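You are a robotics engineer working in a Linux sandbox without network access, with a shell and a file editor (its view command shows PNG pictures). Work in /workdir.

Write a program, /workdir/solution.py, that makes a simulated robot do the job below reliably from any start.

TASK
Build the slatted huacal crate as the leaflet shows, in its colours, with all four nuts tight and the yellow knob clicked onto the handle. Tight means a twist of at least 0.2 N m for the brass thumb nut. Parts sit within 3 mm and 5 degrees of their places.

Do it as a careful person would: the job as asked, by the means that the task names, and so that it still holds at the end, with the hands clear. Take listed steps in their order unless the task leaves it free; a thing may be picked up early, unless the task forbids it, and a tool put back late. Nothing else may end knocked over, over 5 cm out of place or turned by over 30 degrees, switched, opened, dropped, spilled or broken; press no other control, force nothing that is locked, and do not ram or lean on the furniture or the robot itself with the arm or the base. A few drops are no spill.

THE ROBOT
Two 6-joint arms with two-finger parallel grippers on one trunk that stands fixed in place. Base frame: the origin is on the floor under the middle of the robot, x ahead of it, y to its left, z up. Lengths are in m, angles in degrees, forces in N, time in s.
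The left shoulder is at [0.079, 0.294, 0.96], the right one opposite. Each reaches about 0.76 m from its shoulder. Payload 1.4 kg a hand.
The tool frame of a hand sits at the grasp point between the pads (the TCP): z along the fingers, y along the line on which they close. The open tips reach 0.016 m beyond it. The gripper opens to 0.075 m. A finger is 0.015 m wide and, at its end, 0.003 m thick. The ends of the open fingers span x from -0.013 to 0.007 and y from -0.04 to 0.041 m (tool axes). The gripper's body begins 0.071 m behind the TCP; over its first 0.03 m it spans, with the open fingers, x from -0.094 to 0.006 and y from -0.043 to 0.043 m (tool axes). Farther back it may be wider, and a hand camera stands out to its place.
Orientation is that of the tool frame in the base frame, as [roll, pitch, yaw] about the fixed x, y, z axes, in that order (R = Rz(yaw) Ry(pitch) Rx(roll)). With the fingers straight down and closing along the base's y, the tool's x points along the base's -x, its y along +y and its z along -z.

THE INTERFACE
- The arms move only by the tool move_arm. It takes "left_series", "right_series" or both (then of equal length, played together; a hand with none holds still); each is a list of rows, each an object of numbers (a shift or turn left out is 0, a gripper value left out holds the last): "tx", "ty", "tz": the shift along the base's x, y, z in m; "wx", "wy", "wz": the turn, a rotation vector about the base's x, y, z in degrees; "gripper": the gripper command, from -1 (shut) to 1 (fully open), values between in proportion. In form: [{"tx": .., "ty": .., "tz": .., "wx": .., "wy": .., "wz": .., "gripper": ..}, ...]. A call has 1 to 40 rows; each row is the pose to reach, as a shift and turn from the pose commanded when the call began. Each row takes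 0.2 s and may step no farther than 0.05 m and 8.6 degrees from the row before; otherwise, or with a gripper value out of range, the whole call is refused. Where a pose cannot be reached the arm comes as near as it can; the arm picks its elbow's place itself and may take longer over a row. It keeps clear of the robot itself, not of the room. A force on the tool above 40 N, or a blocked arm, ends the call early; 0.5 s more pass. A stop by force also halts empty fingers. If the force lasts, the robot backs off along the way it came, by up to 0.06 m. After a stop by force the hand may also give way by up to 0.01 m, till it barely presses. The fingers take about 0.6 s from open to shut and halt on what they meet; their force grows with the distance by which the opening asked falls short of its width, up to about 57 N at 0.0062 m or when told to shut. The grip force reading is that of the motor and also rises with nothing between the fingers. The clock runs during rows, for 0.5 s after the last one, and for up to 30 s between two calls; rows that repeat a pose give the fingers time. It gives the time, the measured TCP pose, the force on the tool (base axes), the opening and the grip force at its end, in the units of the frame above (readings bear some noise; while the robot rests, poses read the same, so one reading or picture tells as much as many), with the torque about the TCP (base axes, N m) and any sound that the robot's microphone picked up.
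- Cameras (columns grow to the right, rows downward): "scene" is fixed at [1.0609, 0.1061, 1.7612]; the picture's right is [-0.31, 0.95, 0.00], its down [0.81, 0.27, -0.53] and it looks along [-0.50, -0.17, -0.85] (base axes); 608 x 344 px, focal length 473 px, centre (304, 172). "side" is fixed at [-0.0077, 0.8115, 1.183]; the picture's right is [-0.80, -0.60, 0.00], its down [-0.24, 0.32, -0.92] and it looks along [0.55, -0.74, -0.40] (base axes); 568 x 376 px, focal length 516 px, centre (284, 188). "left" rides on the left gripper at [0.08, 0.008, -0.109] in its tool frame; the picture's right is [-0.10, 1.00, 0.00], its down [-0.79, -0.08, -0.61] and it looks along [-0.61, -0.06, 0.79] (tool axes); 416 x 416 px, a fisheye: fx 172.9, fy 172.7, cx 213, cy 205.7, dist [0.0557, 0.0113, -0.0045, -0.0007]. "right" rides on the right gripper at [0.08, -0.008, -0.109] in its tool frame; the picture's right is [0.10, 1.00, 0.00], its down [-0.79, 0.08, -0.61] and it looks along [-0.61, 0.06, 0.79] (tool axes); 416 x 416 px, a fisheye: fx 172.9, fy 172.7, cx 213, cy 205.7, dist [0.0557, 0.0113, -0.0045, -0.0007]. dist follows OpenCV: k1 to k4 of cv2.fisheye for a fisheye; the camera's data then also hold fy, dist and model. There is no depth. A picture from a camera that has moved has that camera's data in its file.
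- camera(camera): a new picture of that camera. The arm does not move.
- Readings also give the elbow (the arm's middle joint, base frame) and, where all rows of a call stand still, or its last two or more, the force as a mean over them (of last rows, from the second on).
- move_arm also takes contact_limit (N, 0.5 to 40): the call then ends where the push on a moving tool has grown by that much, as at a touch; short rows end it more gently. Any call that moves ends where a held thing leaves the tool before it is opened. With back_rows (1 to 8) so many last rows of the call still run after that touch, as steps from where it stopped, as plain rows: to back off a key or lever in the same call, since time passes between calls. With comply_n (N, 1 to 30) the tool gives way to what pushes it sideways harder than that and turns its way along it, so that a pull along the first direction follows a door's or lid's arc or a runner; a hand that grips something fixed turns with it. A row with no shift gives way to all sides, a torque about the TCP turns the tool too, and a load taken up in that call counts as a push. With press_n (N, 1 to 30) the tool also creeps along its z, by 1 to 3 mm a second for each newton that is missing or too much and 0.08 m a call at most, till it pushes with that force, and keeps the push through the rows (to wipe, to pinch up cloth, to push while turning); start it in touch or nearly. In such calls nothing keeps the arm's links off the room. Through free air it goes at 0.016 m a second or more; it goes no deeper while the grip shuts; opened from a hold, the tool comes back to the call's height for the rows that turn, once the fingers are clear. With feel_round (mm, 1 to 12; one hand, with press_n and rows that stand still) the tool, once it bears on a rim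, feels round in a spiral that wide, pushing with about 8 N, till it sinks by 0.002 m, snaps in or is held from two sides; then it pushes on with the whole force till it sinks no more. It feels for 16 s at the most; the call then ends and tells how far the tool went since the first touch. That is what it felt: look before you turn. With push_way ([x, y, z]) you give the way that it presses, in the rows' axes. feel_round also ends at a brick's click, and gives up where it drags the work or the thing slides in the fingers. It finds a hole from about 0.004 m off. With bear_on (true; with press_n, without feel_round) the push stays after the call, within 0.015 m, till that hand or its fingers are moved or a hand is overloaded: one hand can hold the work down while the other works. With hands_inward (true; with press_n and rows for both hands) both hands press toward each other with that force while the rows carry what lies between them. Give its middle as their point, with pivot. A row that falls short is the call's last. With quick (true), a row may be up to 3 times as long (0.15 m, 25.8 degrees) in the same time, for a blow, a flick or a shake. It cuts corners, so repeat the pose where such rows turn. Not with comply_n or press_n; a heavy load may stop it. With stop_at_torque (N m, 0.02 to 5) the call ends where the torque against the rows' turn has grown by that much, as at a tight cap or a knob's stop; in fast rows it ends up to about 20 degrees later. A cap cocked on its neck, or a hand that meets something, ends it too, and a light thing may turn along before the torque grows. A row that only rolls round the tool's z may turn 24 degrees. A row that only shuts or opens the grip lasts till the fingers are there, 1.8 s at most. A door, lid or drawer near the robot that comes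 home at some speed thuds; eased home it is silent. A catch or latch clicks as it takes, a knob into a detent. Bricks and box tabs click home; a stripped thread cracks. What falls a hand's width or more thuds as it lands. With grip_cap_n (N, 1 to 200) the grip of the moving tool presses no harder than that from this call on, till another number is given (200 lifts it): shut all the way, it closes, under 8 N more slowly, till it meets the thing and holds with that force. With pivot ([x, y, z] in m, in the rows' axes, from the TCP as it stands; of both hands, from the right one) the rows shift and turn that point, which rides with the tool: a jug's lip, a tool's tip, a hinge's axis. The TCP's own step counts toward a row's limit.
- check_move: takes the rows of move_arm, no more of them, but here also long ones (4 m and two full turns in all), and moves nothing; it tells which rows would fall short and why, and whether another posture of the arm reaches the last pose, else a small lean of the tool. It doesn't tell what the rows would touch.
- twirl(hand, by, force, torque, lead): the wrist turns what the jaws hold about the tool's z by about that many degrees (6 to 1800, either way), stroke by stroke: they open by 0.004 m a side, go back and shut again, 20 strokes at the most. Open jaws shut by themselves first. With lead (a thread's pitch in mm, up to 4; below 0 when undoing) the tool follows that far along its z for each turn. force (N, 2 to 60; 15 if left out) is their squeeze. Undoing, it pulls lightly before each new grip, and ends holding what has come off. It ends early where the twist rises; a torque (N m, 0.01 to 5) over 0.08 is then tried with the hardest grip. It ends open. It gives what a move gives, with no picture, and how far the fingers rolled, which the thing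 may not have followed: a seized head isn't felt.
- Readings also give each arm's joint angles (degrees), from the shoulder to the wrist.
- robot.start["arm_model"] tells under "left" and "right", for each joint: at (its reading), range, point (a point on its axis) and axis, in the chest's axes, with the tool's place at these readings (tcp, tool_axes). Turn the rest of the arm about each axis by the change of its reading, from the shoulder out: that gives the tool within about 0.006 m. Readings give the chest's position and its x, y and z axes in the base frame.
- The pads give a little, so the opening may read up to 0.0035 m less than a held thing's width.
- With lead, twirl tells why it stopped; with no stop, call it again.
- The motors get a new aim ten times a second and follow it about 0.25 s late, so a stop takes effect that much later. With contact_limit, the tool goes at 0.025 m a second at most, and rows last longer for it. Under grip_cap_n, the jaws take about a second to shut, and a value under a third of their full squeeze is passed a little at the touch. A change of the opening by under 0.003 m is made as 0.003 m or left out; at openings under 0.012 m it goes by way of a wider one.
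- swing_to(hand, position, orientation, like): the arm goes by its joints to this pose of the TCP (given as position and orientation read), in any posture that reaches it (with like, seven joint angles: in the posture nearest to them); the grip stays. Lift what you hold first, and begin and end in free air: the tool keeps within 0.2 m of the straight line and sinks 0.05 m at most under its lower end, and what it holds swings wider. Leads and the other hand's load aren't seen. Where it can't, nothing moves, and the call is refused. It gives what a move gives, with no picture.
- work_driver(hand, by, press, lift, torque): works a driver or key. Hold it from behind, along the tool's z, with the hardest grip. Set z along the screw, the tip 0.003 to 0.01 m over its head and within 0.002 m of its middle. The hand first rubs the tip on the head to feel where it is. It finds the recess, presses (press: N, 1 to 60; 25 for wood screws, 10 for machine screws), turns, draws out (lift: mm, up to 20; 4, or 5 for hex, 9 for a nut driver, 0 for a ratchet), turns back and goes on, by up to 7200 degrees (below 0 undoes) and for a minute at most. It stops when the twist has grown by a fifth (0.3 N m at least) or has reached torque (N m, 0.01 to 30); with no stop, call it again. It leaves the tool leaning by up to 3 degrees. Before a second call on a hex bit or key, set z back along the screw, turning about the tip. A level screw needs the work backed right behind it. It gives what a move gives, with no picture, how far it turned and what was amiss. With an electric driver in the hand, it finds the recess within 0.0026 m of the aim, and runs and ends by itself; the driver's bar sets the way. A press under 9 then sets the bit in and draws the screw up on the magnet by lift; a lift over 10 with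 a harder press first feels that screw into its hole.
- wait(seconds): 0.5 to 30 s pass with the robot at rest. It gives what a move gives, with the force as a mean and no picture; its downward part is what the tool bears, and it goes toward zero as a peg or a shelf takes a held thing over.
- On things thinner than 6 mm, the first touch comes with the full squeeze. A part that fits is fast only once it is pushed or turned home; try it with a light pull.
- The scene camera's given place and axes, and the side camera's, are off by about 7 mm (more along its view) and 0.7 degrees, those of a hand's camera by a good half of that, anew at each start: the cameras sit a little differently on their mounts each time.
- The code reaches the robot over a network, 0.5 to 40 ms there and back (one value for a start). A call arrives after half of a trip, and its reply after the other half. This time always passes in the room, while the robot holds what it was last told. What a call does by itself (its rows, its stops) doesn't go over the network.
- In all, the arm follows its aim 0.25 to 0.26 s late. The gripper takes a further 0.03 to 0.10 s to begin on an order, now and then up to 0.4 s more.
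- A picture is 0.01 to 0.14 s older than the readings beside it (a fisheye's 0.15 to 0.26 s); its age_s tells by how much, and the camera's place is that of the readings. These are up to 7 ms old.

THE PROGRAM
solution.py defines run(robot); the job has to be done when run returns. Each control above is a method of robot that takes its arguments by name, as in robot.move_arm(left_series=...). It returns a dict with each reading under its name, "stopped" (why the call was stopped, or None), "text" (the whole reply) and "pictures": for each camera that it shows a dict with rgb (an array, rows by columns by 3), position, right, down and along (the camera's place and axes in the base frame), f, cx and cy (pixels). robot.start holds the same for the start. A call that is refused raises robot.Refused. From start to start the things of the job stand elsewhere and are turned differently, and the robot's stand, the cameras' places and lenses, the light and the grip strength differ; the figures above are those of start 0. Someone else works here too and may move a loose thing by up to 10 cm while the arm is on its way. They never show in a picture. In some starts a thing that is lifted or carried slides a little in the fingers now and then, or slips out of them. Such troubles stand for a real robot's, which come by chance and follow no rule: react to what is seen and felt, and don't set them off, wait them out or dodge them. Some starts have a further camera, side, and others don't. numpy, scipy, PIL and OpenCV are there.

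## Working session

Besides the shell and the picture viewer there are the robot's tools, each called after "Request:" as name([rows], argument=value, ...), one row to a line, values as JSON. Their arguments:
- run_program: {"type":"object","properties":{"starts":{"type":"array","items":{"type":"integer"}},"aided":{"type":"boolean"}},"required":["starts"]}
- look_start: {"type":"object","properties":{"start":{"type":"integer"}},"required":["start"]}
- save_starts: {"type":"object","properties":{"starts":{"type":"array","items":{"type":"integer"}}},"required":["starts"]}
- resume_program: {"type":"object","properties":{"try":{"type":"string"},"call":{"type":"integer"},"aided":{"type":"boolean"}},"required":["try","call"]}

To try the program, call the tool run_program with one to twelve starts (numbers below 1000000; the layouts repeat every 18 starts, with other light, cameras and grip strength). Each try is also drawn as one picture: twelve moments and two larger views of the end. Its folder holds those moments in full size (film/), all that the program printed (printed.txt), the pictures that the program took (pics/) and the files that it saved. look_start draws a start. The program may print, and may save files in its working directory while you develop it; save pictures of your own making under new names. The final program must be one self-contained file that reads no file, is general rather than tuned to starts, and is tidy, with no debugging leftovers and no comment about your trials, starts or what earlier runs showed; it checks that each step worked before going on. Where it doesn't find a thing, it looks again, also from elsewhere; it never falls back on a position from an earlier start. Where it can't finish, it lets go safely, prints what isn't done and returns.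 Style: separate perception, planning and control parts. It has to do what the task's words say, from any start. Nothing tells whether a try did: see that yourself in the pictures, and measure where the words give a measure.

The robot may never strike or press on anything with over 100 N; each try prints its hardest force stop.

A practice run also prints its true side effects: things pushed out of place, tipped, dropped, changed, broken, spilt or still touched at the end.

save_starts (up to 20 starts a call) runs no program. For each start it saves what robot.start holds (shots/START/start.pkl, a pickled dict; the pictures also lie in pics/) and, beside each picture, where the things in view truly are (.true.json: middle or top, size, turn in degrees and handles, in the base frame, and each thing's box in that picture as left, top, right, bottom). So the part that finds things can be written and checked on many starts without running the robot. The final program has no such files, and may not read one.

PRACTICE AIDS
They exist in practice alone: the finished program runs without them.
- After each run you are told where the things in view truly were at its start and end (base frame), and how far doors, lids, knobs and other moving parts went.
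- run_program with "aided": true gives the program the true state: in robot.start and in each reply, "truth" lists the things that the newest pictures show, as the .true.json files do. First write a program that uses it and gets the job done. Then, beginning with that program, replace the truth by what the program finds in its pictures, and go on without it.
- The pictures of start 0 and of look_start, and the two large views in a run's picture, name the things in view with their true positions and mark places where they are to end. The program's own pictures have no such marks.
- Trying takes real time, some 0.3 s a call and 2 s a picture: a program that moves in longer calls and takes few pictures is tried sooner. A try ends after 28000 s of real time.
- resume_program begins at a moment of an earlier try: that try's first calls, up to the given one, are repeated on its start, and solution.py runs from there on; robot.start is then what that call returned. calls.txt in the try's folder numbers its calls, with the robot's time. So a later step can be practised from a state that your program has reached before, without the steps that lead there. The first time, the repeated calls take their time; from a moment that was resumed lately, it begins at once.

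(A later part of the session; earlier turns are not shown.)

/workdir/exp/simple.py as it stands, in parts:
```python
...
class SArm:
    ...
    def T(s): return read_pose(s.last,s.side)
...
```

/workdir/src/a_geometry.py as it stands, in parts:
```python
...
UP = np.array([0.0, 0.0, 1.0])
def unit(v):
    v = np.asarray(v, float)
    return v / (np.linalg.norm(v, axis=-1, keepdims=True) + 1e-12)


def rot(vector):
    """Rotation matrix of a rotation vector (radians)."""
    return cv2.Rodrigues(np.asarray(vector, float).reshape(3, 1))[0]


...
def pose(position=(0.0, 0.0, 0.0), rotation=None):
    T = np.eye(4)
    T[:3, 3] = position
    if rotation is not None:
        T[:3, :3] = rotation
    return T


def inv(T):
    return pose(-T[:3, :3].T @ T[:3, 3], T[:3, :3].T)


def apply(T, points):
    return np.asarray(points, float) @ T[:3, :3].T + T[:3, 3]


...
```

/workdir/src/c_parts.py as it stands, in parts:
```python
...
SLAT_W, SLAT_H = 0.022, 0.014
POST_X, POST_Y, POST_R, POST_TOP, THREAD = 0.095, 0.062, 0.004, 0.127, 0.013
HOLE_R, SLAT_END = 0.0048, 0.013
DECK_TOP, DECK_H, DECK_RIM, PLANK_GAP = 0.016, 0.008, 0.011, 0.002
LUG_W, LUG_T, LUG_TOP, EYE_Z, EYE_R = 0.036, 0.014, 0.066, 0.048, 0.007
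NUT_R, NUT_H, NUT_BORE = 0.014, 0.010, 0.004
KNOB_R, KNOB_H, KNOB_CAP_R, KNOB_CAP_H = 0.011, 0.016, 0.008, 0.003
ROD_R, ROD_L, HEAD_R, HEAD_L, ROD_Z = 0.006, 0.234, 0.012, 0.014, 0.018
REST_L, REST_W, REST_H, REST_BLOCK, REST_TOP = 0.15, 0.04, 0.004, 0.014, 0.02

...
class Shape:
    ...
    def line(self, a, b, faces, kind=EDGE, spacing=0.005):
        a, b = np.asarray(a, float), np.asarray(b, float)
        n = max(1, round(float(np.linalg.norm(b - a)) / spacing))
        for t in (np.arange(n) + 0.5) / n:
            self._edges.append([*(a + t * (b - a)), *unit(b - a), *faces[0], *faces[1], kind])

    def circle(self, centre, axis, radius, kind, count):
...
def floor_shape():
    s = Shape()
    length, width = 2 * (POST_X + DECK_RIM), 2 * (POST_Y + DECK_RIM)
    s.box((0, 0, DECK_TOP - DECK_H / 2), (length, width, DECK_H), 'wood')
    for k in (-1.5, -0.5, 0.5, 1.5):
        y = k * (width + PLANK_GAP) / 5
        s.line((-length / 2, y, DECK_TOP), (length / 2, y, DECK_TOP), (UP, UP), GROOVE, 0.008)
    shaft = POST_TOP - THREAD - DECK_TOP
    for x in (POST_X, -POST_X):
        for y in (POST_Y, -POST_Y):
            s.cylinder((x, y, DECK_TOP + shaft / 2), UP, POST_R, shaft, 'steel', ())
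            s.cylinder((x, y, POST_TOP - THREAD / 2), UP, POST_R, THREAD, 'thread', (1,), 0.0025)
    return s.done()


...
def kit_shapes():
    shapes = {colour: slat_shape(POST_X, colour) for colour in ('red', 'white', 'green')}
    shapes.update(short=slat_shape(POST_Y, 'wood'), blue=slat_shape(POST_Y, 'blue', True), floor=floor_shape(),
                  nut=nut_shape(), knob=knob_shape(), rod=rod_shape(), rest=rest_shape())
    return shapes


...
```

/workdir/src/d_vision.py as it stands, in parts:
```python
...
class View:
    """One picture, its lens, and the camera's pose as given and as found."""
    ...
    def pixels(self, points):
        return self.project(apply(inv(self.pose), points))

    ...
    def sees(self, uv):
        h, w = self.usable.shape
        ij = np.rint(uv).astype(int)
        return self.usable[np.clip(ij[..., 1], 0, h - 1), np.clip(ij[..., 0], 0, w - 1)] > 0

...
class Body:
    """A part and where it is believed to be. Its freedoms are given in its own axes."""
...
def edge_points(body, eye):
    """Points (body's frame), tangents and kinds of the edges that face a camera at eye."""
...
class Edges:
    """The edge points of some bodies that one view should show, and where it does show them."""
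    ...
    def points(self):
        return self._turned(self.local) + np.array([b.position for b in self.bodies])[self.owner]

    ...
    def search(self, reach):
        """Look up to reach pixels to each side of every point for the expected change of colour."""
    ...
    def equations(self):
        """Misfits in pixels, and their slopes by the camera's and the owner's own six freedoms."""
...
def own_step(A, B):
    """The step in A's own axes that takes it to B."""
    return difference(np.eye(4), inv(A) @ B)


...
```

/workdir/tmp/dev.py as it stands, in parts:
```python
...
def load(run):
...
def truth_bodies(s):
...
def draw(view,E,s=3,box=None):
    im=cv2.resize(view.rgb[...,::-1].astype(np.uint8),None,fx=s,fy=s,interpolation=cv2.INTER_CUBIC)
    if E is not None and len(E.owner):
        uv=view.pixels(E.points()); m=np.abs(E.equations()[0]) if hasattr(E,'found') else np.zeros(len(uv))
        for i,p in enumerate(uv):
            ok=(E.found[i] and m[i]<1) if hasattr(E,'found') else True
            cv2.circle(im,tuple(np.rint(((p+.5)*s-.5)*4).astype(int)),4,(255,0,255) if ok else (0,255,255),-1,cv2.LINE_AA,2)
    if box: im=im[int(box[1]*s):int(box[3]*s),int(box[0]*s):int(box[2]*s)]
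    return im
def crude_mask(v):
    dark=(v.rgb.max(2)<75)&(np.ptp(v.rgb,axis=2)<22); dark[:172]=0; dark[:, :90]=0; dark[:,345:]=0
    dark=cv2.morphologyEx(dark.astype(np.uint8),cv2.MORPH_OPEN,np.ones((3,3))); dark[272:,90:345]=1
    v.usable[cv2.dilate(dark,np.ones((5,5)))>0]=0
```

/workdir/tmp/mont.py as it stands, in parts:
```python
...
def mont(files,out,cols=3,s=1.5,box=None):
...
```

```bash
cd /workdir && cat > tmp/zoom.py <<'E'
exec(open('/workdir/tmp/dev.py').read())
def zoom(v,target,half,size=380):
    """virtual upright pinhole picture of a point"""
    eye=v.pose[:3,3]; z=unit(target-eye); x=unit(np.cross(z,UP)+1e-6); y=np.cross(z,x); d=np.linalg.norm(target-eye)
    g=np.linspace(-half,half,size); P=target+g[None,:,None]*x+g[:,None,None]*y
    uv=v.pixels(P).astype(np.float32)
    return np.clip(cv2.remap(v.rgb,uv,None,cv2.INTER_CUBIC),0,255).astype(np.uint8)[...,::-1].copy(), lambda p:(lambda q:((q@np.array([x,y]).T)*(d/(q@z))[...,None]+half)/(2*half)*(size-1))(np.asarray(p)-eye)
def views(run,D,first=True):
    L={e[0]:e for e in load(run)}; out=[]
    for p in D[run]['pics']:
        if first and not p['first']: continue
        v=View(L[p['n']][3]['pictures'][p['side']]); crude_mask(v); v.pose=p['pose'].copy(); v.info=p; out.append(v)
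    return out
if __name__=='__main__':
    D=pickle.load(open('/workdir/tmp/ba0.pkl','rb')); ims=[]
    V={r:views(r,D) for r in ('005_start19','005_start10','005_start3')}
    def best(run,t,half,k=2,minang=0):
        vs=[v for v in V[run] if v.sees(v.pixels(t)) and v.sees(v.pixels(t+.01)) and v.sees(v.pixels(t-.01)) and np.degrees(np.arccos(unit(v.pose[:3,3]-t)[2]))>minang]
        vs.sort(key=lambda v:np.linalg.norm(v.pose[:3,3]-t))
        for v in vs[:k]: ims.append(zoom(v,t,half)[0])
    best('005_start19',np.array([.327,.182,.745]),.03,1); best('005_start19',np.array([.37,.116,.745]),.03,1,40)
    best('005_start3',np.array([.362,-.16,.75]),.03,1); best('005_start3',np.array([.362,-.16,.75]),.03,1,35)
    for run in V:
        B=D[run]['bodies']; rod=[T for k,T in B if k=='rod'][0]; blue=[T for k,T in B if k=='blue']
        best(run,apply(rod,[-.085,0,.015]),.05,1,25); best(run,apply(rod,[.085,0,.015]),.05,1,25)
        for b in blue: best(run,apply(b,[0,0,.03]),.06,1,30)
    mont(ims,'/workdir/tmp/a.png',4,1)
E
python tmp/zoom.py
```

```text
(no output)
```

View /workdir/tmp/a.png

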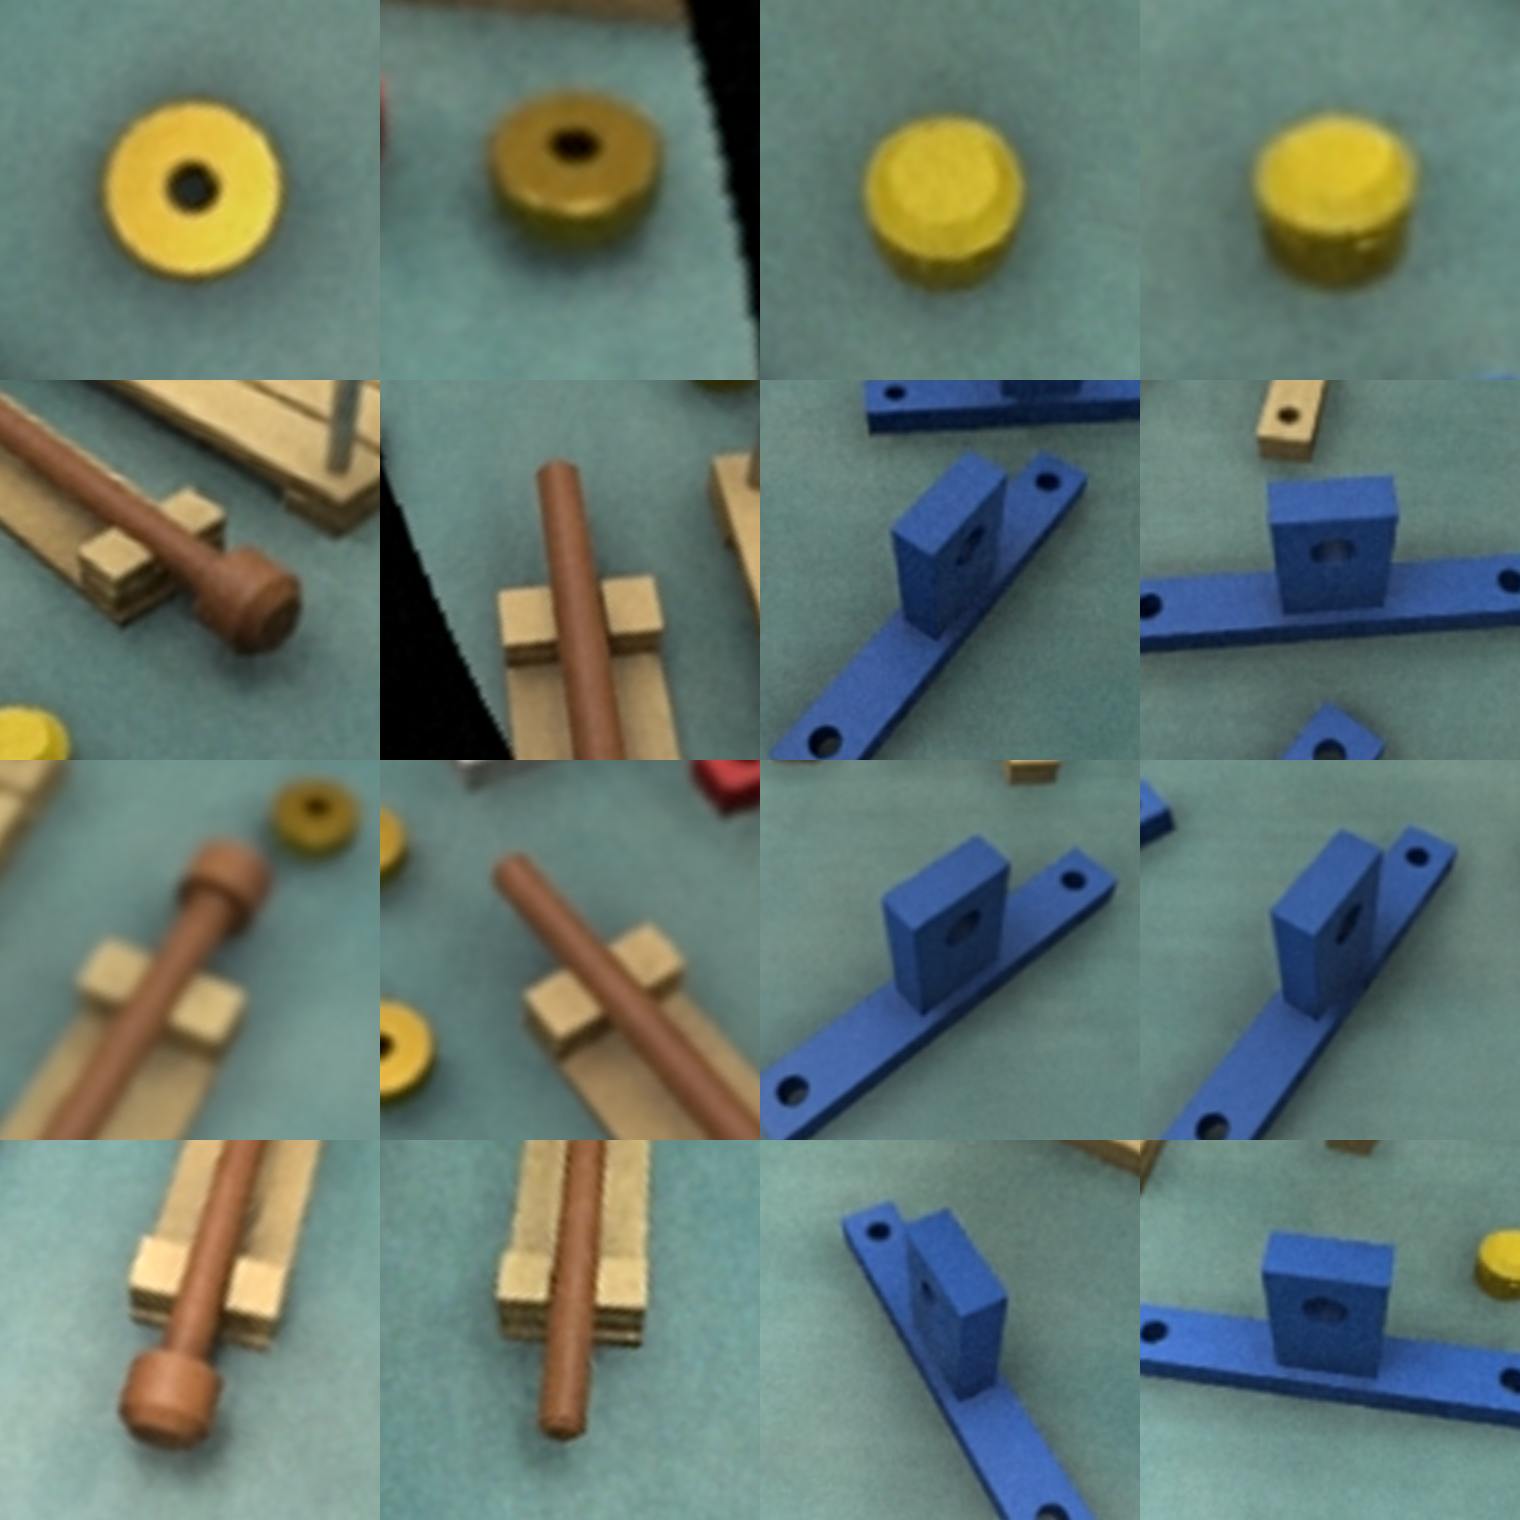

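```bash
cd /workdir && cat > tmp/ba1.py <<'E'
exec(open('/workdir/tmp/zoom.py').read().split("if __name__")[0])
D=pickle.load(open('/workdir/tmp/ba0.pkl','rb'))
knobs=[(.241,-.153),(.407,-.17),(.362,-.16),(.412,-.451)]
G=globals()
names='SLAT_W SLAT_H POST_X POST_Y POST_R POST_TOP THREAD HOLE_R SLAT_END DECK_TOP DECK_H DECK_RIM LUG_W LUG_T LUG_TOP EYE_Z EYE_R NUT_R NUT_H NUT_BORE KNOB_R KNOB_H KNOB_CAP_R KNOB_CAP_H ROD_R ROD_L HEAD_R HEAD_L ROD_Z REST_L REST_W REST_H REST_BLOCK REST_TOP'.split()
KNOB_R=.012; POST_TOP=.1265
SHAPES.update(kit_shapes())
W={}
for run in D:
    B=[Body(k,T.copy()) for k,T in D[run]['bodies']]
    for b in B: b.prior=b.pose.copy(); b.sig=np.array([.0003,.0003,1e-7,1e-7,1e-7,.005])
    extra=[Body('knob' if min(np.linalg.norm(p-k) for k in knobs)<.01 else 'nut',pose([*p,TABLE_Z])) for p,c in D[run]['spots'] if c>=3]
    extra.append(Body('rest',[b for b in B if b.kind=='rod'][0].pose.copy()))
    for b in extra: b.prior=b.pose.copy(); b.sig=np.array([.01,.01,1e-7,1e-7,1e-7,.02 if b.kind=='rest' else 1e-7])
    W[run]=(B+extra,[v for v in views(run,D) if v.info['n']>0])
nP=len(names)+6
for it,reach in enumerate((4,3,2,1.5,1.5,1.5)):
    # perturbed shapes
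    pert=[]
    for k in names:
        G[k]+=1e-6; pert.append(kit_shapes()); G[k]-=1e-6
    base=kit_shapes()
    Hs=np.zeros((nP,nP)); gs=np.zeros(nP); keep=[]; tot=[]
    for run,(B,V) in W.items():
        for b in B: b.shape=base[b.kind]
        nb=6*len(B); N=nP+nb+6*len(V); H=np.zeros((N,N)); g=np.zeros(N)
        for i,v in enumerate(V):
            E=Edges(v,B); E.search(reach); m,Jc,Jb=E.equations(); n=len(m); J=np.zeros((n,N))
            J[:,nP+nb+6*i:nP+nb+6*i+6]=Jc; J[np.arange(n)[:,None],nP+6*E.owner[:,None]+np.arange(6)]=Jb
            for j,b in enumerate(B):
                rows=np.flatnonzero(E.owner==j)
                if not len(rows): continue
                p0=edge_points(b,v.pose[:3,3])[0]; idx=((E.local[rows,None]-p0[None])**2).sum(2).argmin(1)
                for k,sh in enumerate(pert):
                    s=sh[b.kind]
                    if s.edges.shape==base[b.kind].edges.shape and np.array_equal(s.edges,base[b.kind].edges) and all(a[2]==c[2] and a[3]==c[3] for a,c in zip(s.cylinders,base[b.kind].cylinders)): continue
                    b.shape=s; p1=edge_points(b,v.pose[:3,3])[0]; b.shape=base[b.kind]
                    if p1.shape==p0.shape: J[rows,k]=(((p1-p0)[idx]/1e-6)*Jb[rows,:3]).sum(1)
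            uv=v.pixels(E.points()); k=len(names)
            J[:,k]=E.normal[:,0]; J[:,k+1]=E.normal[:,1]; rad=((uv-v.centre)*E.normal).sum(1); J[:,k+2]=rad/100; J[:,k+3]=rad*(((uv-v.centre)**2).sum(1)/200**2)/100
            dl=(E.after-E.before)@LUMA; J[:,k+4]=np.clip(dl/100,-1.5,1.5)   # bias toward bright/dark
            bias=G.get('BIAS',0); m=m+bias*J[:,k+4]
            w=E.found*E.weight/(1+(m/(.3*reach))**2)**2/.4**2
            H+=J.T@(J*w[:,None]); g+=J.T@(w*m); tot.append(m[E.found])
        for j,b in enumerate(B):
            sl=slice(nP+6*j,nP+6*j+6); H[sl,sl]+=np.diag(b.sig**-2.); g[sl]+=own_step(b.prior,b.pose)/b.sig**2
        H[np.arange(nP,N),np.arange(nP,N)]+=1
        X=np.linalg.solve(H[nP:,nP:],np.c_[H[nP:,:nP],g[nP:]]); Hs+=H[:nP,:nP]-H[:nP,nP:]@X[:,:-1]; gs+=g[:nP]-H[:nP,nP:]@X[:,-1]; keep.append(X)
    Hs+=np.diag([.002**-2]*len(names)+[1,1,1,1,1,1]); dp=-np.linalg.solve(Hs,gs); sd=np.sqrt(np.diag(np.linalg.inv(Hs)))
    for k,d in zip(names,dp): G[k]+=d
    k=len(names); G['BIAS']=G.get('BIAS',0)+dp[k+4]
    for (run,(B,V)),X in zip(W.items(),keep):
        d=-(X[:,-1]+X[:,:-1]@dp).reshape(-1,6)
        for mv,s in zip(B+V,d): mv.pose=mv.pose@pose(s[:3],rot(s[3:]))
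        for v in V:
            v.centre=v.centre+dp[k:k+2]; v.focal=v.focal*(1+dp[k+2]/100); v.dist=v.dist+[dp[k+3]/100*(173/200)**2,0,0,0]
    G['INT']=G.get('INT',0)+dp[k:k+5]
    print(it,'median |m|',np.median(np.abs(np.concatenate(tot))),G['INT'],sd[k:k+5])
for k,s in zip(names,sd): print(k,'%.2f +- %.2f'%(G[k]*1e3,s*1e3),end='; ')
for run,(B,V) in W.items():
    rod=[b for b in B if b.kind=='rod'][0]; print('\n',run,'rest in rod frame',own_step(rod.pose,B[-1].pose)*1e3,end='')
pickle.dump({run:([(b.kind,b.pose) for b in B],[(v.info['n'],v.pose) for v in V]) for run,(B,V) in W.items()},open('/workdir/tmp/ba1.pkl','wb'))
B,V=W['005_start19']
mont([draw(V[i],(lambda E:(E.search(1.5),E)[1])(Edges(V[i],B)),2.6,(30,0,386,230)) for i in (6,8,13,17)],'/workdir/tmp/a.png',2,1)
E
time python tmp/ba1.py
```

```text
0 median |m| 0.2996430888404111 [-0.59   0.692  0.161 -0.092 -0.116] [0.049 0.036 0.011 0.007 0.002]
1 median |m| 0.15409700903653065 [-0.741  0.379  0.146 -0.128 -0.118] [0.047 0.036 0.011 0.007 0.002]
2 median |m| 0.13825975598507106 [-0.789  0.347  0.148 -0.137 -0.118] [0.049 0.038 0.012 0.007 0.002]
3 median |m| 0.13623253582291434 [-0.808  0.348  0.15  -0.141 -0.119] [0.051 0.039 0.012 0.007 0.002]
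4 median |m| 0.1349019361819483 [-0.815  0.35   0.151 -0.144 -0.119] [0.051 0.039 0.012 0.007 0.002]
5 median |m| 0.13439332183050695 [-0.817  0.352  0.152 -0.146 -0.119] [0.051 0.039 0.012 0.007 0.002]
SLAT_W 22.10 +- 0.01; SLAT_H 13.25 +- 0.01; POST_X 95.02 +- 0.01; POST_Y 62.01 +- 0.01; POST_R 4.02 +- 0.01; POST_TOP 126.37 +- 0.07; THREAD 12.73 +- 2.00; HOLE_R 4.67 +- 0.01; SLAT_END 12.90 +- 0.01; DECK_TOP 15.18 +- 0.02; DECK_H 12.72 +- 0.07; DECK_RIM 10.92 +- 0.01; LUG_W 33.59 +- 0.04; LUG_T 13.80 +- 0.03; LUG_TOP 65.14 +- 0.03; EYE_Z 49.74 +- 0.05; EYE_R 6.39 +- 0.03; NUT_R 12.86 +- 0.01; NUT_H 13.22 +- 0.04; NUT_BORE 3.95 +- 0.01; KNOB_R 11.67 +- 0.03; KNOB_H 14.30 +- 0.11; KNOB_CAP_R 9.95 +- 0.26; KNOB_CAP_H 3.00 +- 2.00; ROD_R 6.25 +- 0.01; ROD_L 229.96 +- 0.09; HEAD_R 11.78 +- 0.02; HEAD_L 14.96 +- 0.08; ROD_Z 17.06 +- 0.05; REST_L 155.97 +- 0.07; REST_W 39.31 +- 0.02; REST_H 4.24 +- 0.06; REST_BLOCK 15.92 +- 0.05; REST_TOP 17.37 +- 0.05; 
 004_start1 rest in rod frame [ 0.048 -0.486 -0.     0.    -0.     0.679]
 004_start5 rest in rod frame [-0.047 -0.563 -0.     0.    -0.    -0.025]
 004_start3 rest in rod frame [ 0.177 -0.525 -0.     0.    -0.     0.229]
 004_start10 rest in rod frame [ 0.144 -0.588  0.     0.     0.     1.19 ]
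 005_start19 rest in rod frame [ 0.532 -0.527  0.    -0.    -0.     0.279]
 005_start10 rest in rod frame [ 0.077 -0.566  0.     0.    -0.     0.509]
 005_start3 rest in rod frame [-0.064 -0.459 -0.     0.    -0.    -0.139]
real	0m57.534s
user	0m56.705s
sys	0m0.772s
```

View /workdir/tmp/a.png

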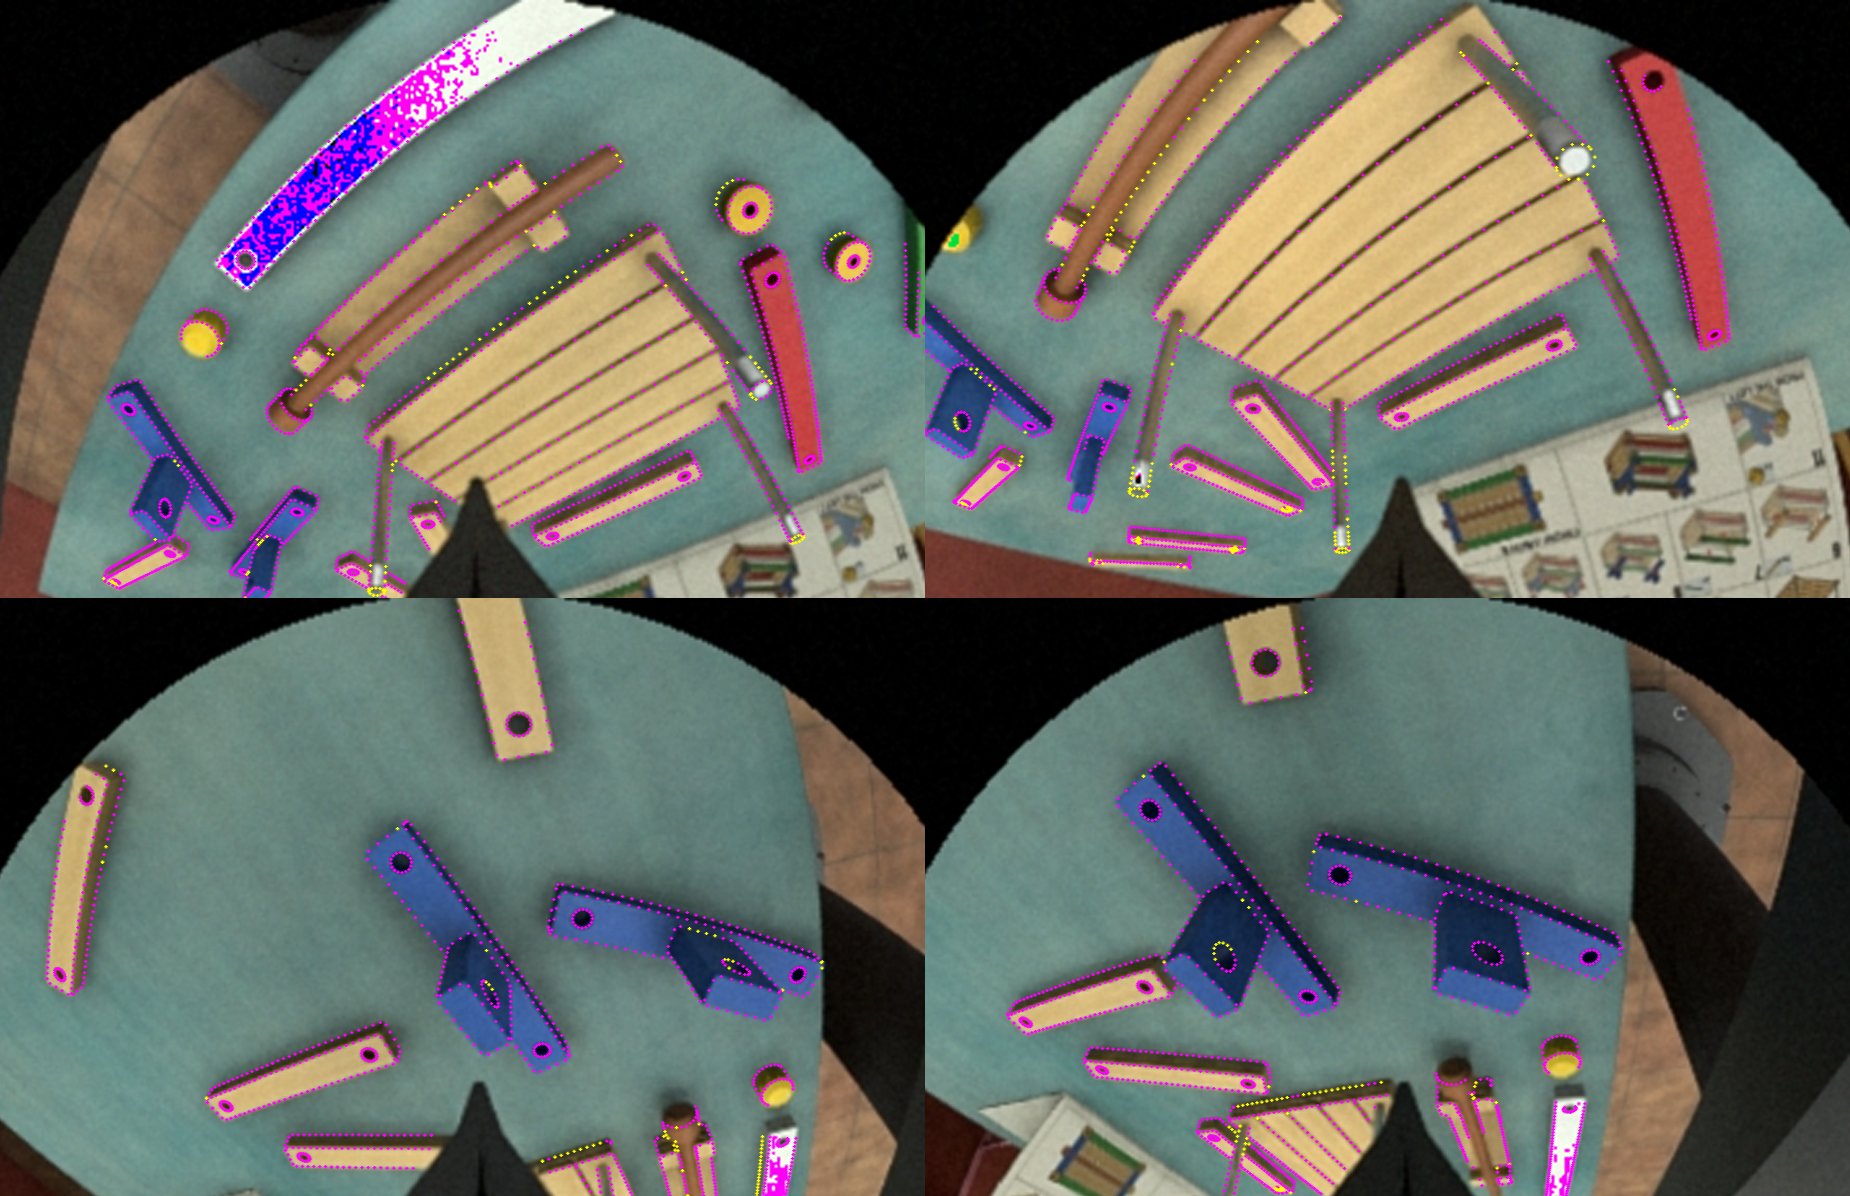

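```bash
cd /workdir && sed -i 's/view.rgb\[...,::-1\].astype(np.uint8)/np.clip(view.rgb[...,::-1],0,255).astype(np.uint8)/' tmp/dev.py && cat > tmp/z2.py <<'E'
exec(open('/workdir/tmp/zoom.py').read().split("if __name__")[0])
D=pickle.load(open('/workdir/tmp/ba0.pkl','rb')); A=pickle.load(open('/workdir/tmp/ba1.pkl','rb')); ims=[]; c=[]
for run in D:
    V=views(run,D); F=[T for k,T in A[run][0] if k=='floor'][0]
    for v in V:
        for x in(1,-1):
            for y in(1,-1):
                t=apply(F,[x*.095,y*.062,.12]); d=np.linalg.norm(v.pose[:3,3]-t); ang=np.degrees(np.arccos(unit(v.pose[:3,3]-t)[2]))
                if v.sees(v.pixels(t+UP*.01)) and v.sees(v.pixels(t-UP*.01)): c.append((d,ang,v,t))
c.sort(key=lambda e:e[0])
sel=[e for e in c if e[1]<30][:4]+[e for e in c if 30<e[1]<50][:4]+[e for e in c if 50<e[1]][:4]
for d,ang,v,t in sel:
    im,pr=zoom(v,t,.016)
    for z,col in((.127,(255,0,255)),(.124,(0,255,255)),(.112,(255,255,0))):
        a=np.linspace(0,6.3,24)
        for p in pr(np.c_[t[0]+.004*np.cos(a),t[1]+.004*np.sin(a),np.full(24,.74+z)]): cv2.circle(im,tuple(np.rint(p).astype(int)),1,col,-1)
    cv2.putText(im,'%.3f %.0f'%(d,ang),(3,14),0,.5,(0,255,255),1); ims.append(im)
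mont(ims,'/workdir/tmp/a.png',4,1)
E
python tmp/z2.py
```

```text
(no output)
```

View /workdir/tmp/a.png

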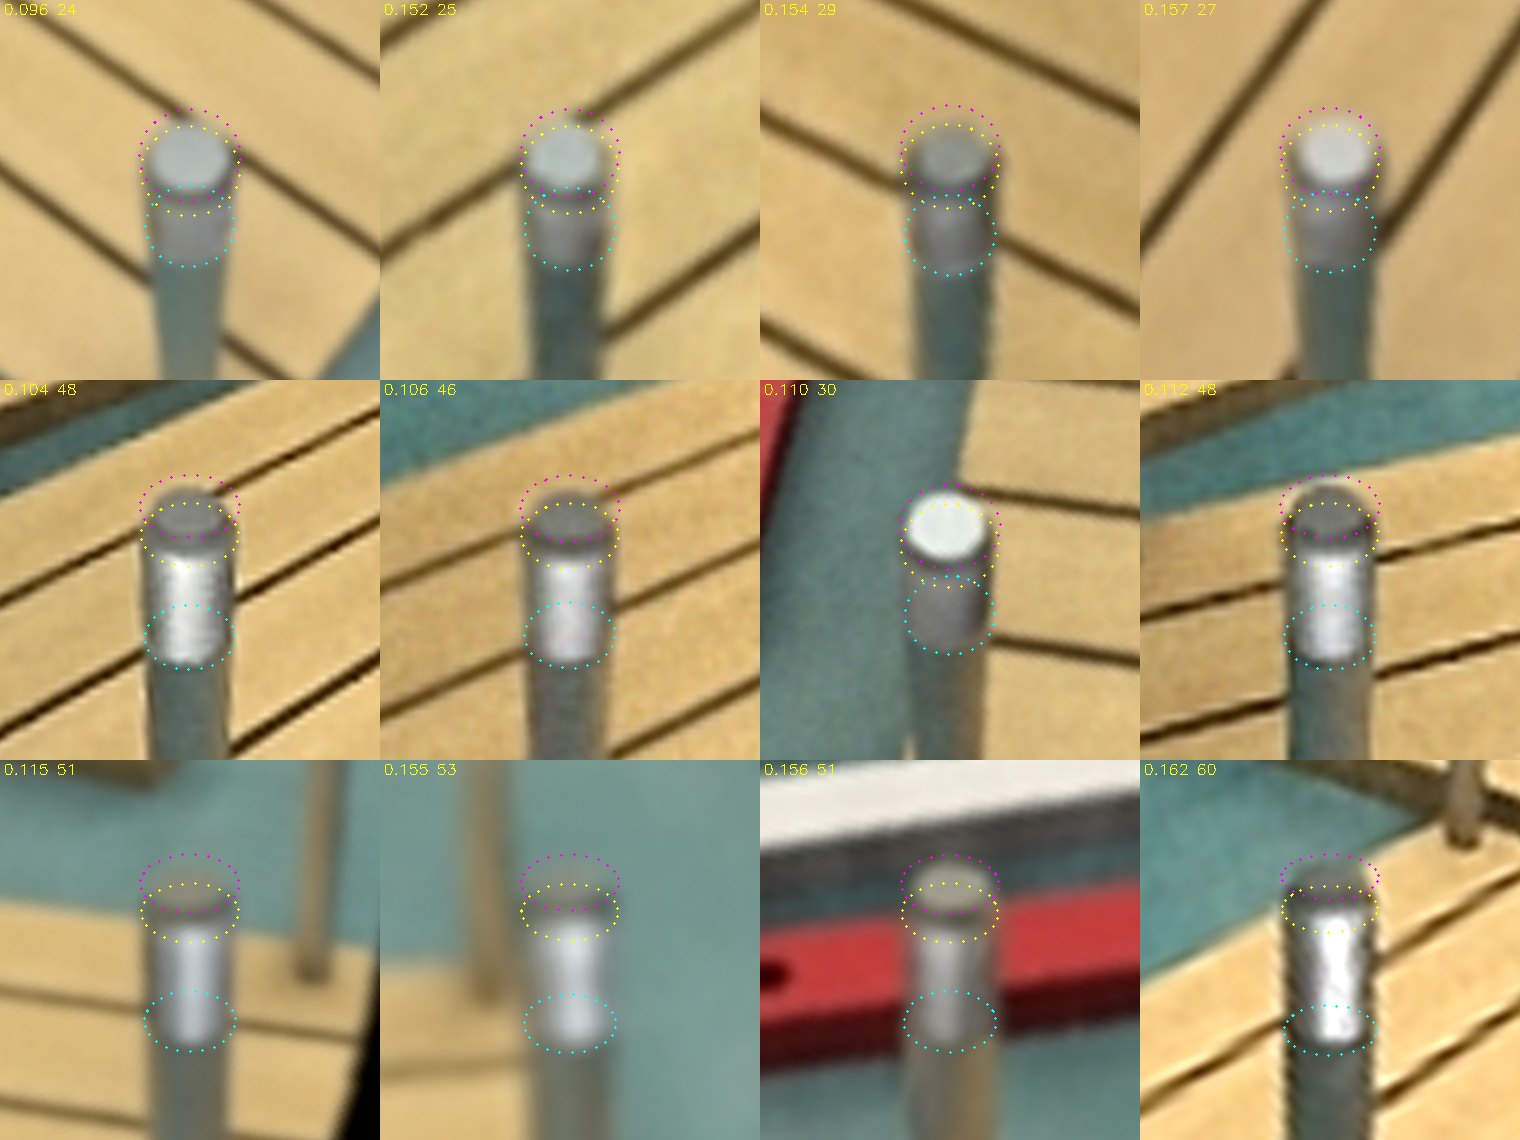

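```bash
cd /workdir && python - <<'E'
import re
s=open('src/c_parts.py').read()
s=s.replace("0.095, 0.062, 0.004, 0.127, 0.013","0.095, 0.062, 0.004, 0.126, 0.013").replace("0.0048, 0.013","0.0047, 0.013").replace("0.016, 0.008, 0.011, 0.002","0.015, 0.008, 0.011, 0.002")
s=s.replace("0.036, 0.014, 0.066, 0.048, 0.007","0.034, 0.014, 0.066, 0.05, 0.0068").replace("0.014, 0.010, 0.004","0.013, 0.013, 0.004").replace("0.011, 0.016, 0.008, 0.003","0.0118, 0.0145, 0.009, 0.003")
s=s.replace("0.006, 0.234, 0.012, 0.014, 0.018","0.006, 0.232, 0.012, 0.016, 0.0173").replace("0.15, 0.04, 0.004, 0.014, 0.02","0.156, 0.04, 0.004, 0.016, 0.018")
s=s.replace("'thread', (1,), 0.0025)","'thread', (), 0.003)")
open('src/c_parts.py','w').write(s)
E
cat > tmp/lay.py <<'E'
exec(open('/workdir/tmp/dev.py').read())
def plan_img(bodies,S=420,extra=None):
    im=np.full((int(.68*S),int(1.44*S),3),235,np.uint8)
    px=lambda p:np.rint(np.c_[(.72-np.atleast_2d(p)[:,1])*S,(.84-np.atleast_2d(p)[:,0])*S]).astype(np.int32)
    for y in(.3,-.3):
        for r in(.455,.585): cv2.circle(im,tuple(px([.06,y])[0]),int(r*S),(200,200,200),1)
    for b in bodies:
        for c,h,col in b.shape.boxes:
            q=px(apply(b.pose,c+h*np.array([[1,1,0],[1,-1,0],[-1,-1,0],[-1,1,0]]))); cv2.fillPoly(im,[q],col[::-1]); cv2.polylines(im,[q],1,(0,0,0),1)
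        for c,ax,r,h,col,_ in b.shape.cylinders:
            a=px(apply(b.pose,[c-ax*h,c+ax*h])); cv2.line(im,tuple(a[0]),tuple(a[1]),col[::-1],max(1,int(2*r*S)))
    if extra: extra(im,px)
    return im
if __name__=='__main__':
    ims=[]
    for s in range(18):
        B=truth_bodies(s); B.insert(0,Body('rest',[b for b in B if b.kind=='rod'][0].pose))
        im=plan_img(B); cv2.putText(im,'%d (%d)'%(s,len(B)),(3,14),0,.5,(0,0,0),1); ims.append(im)
    mont(ims,'/workdir/tmp/a.png',3,1)
E
python tmp/lay.py
```

```text
(no output)
```

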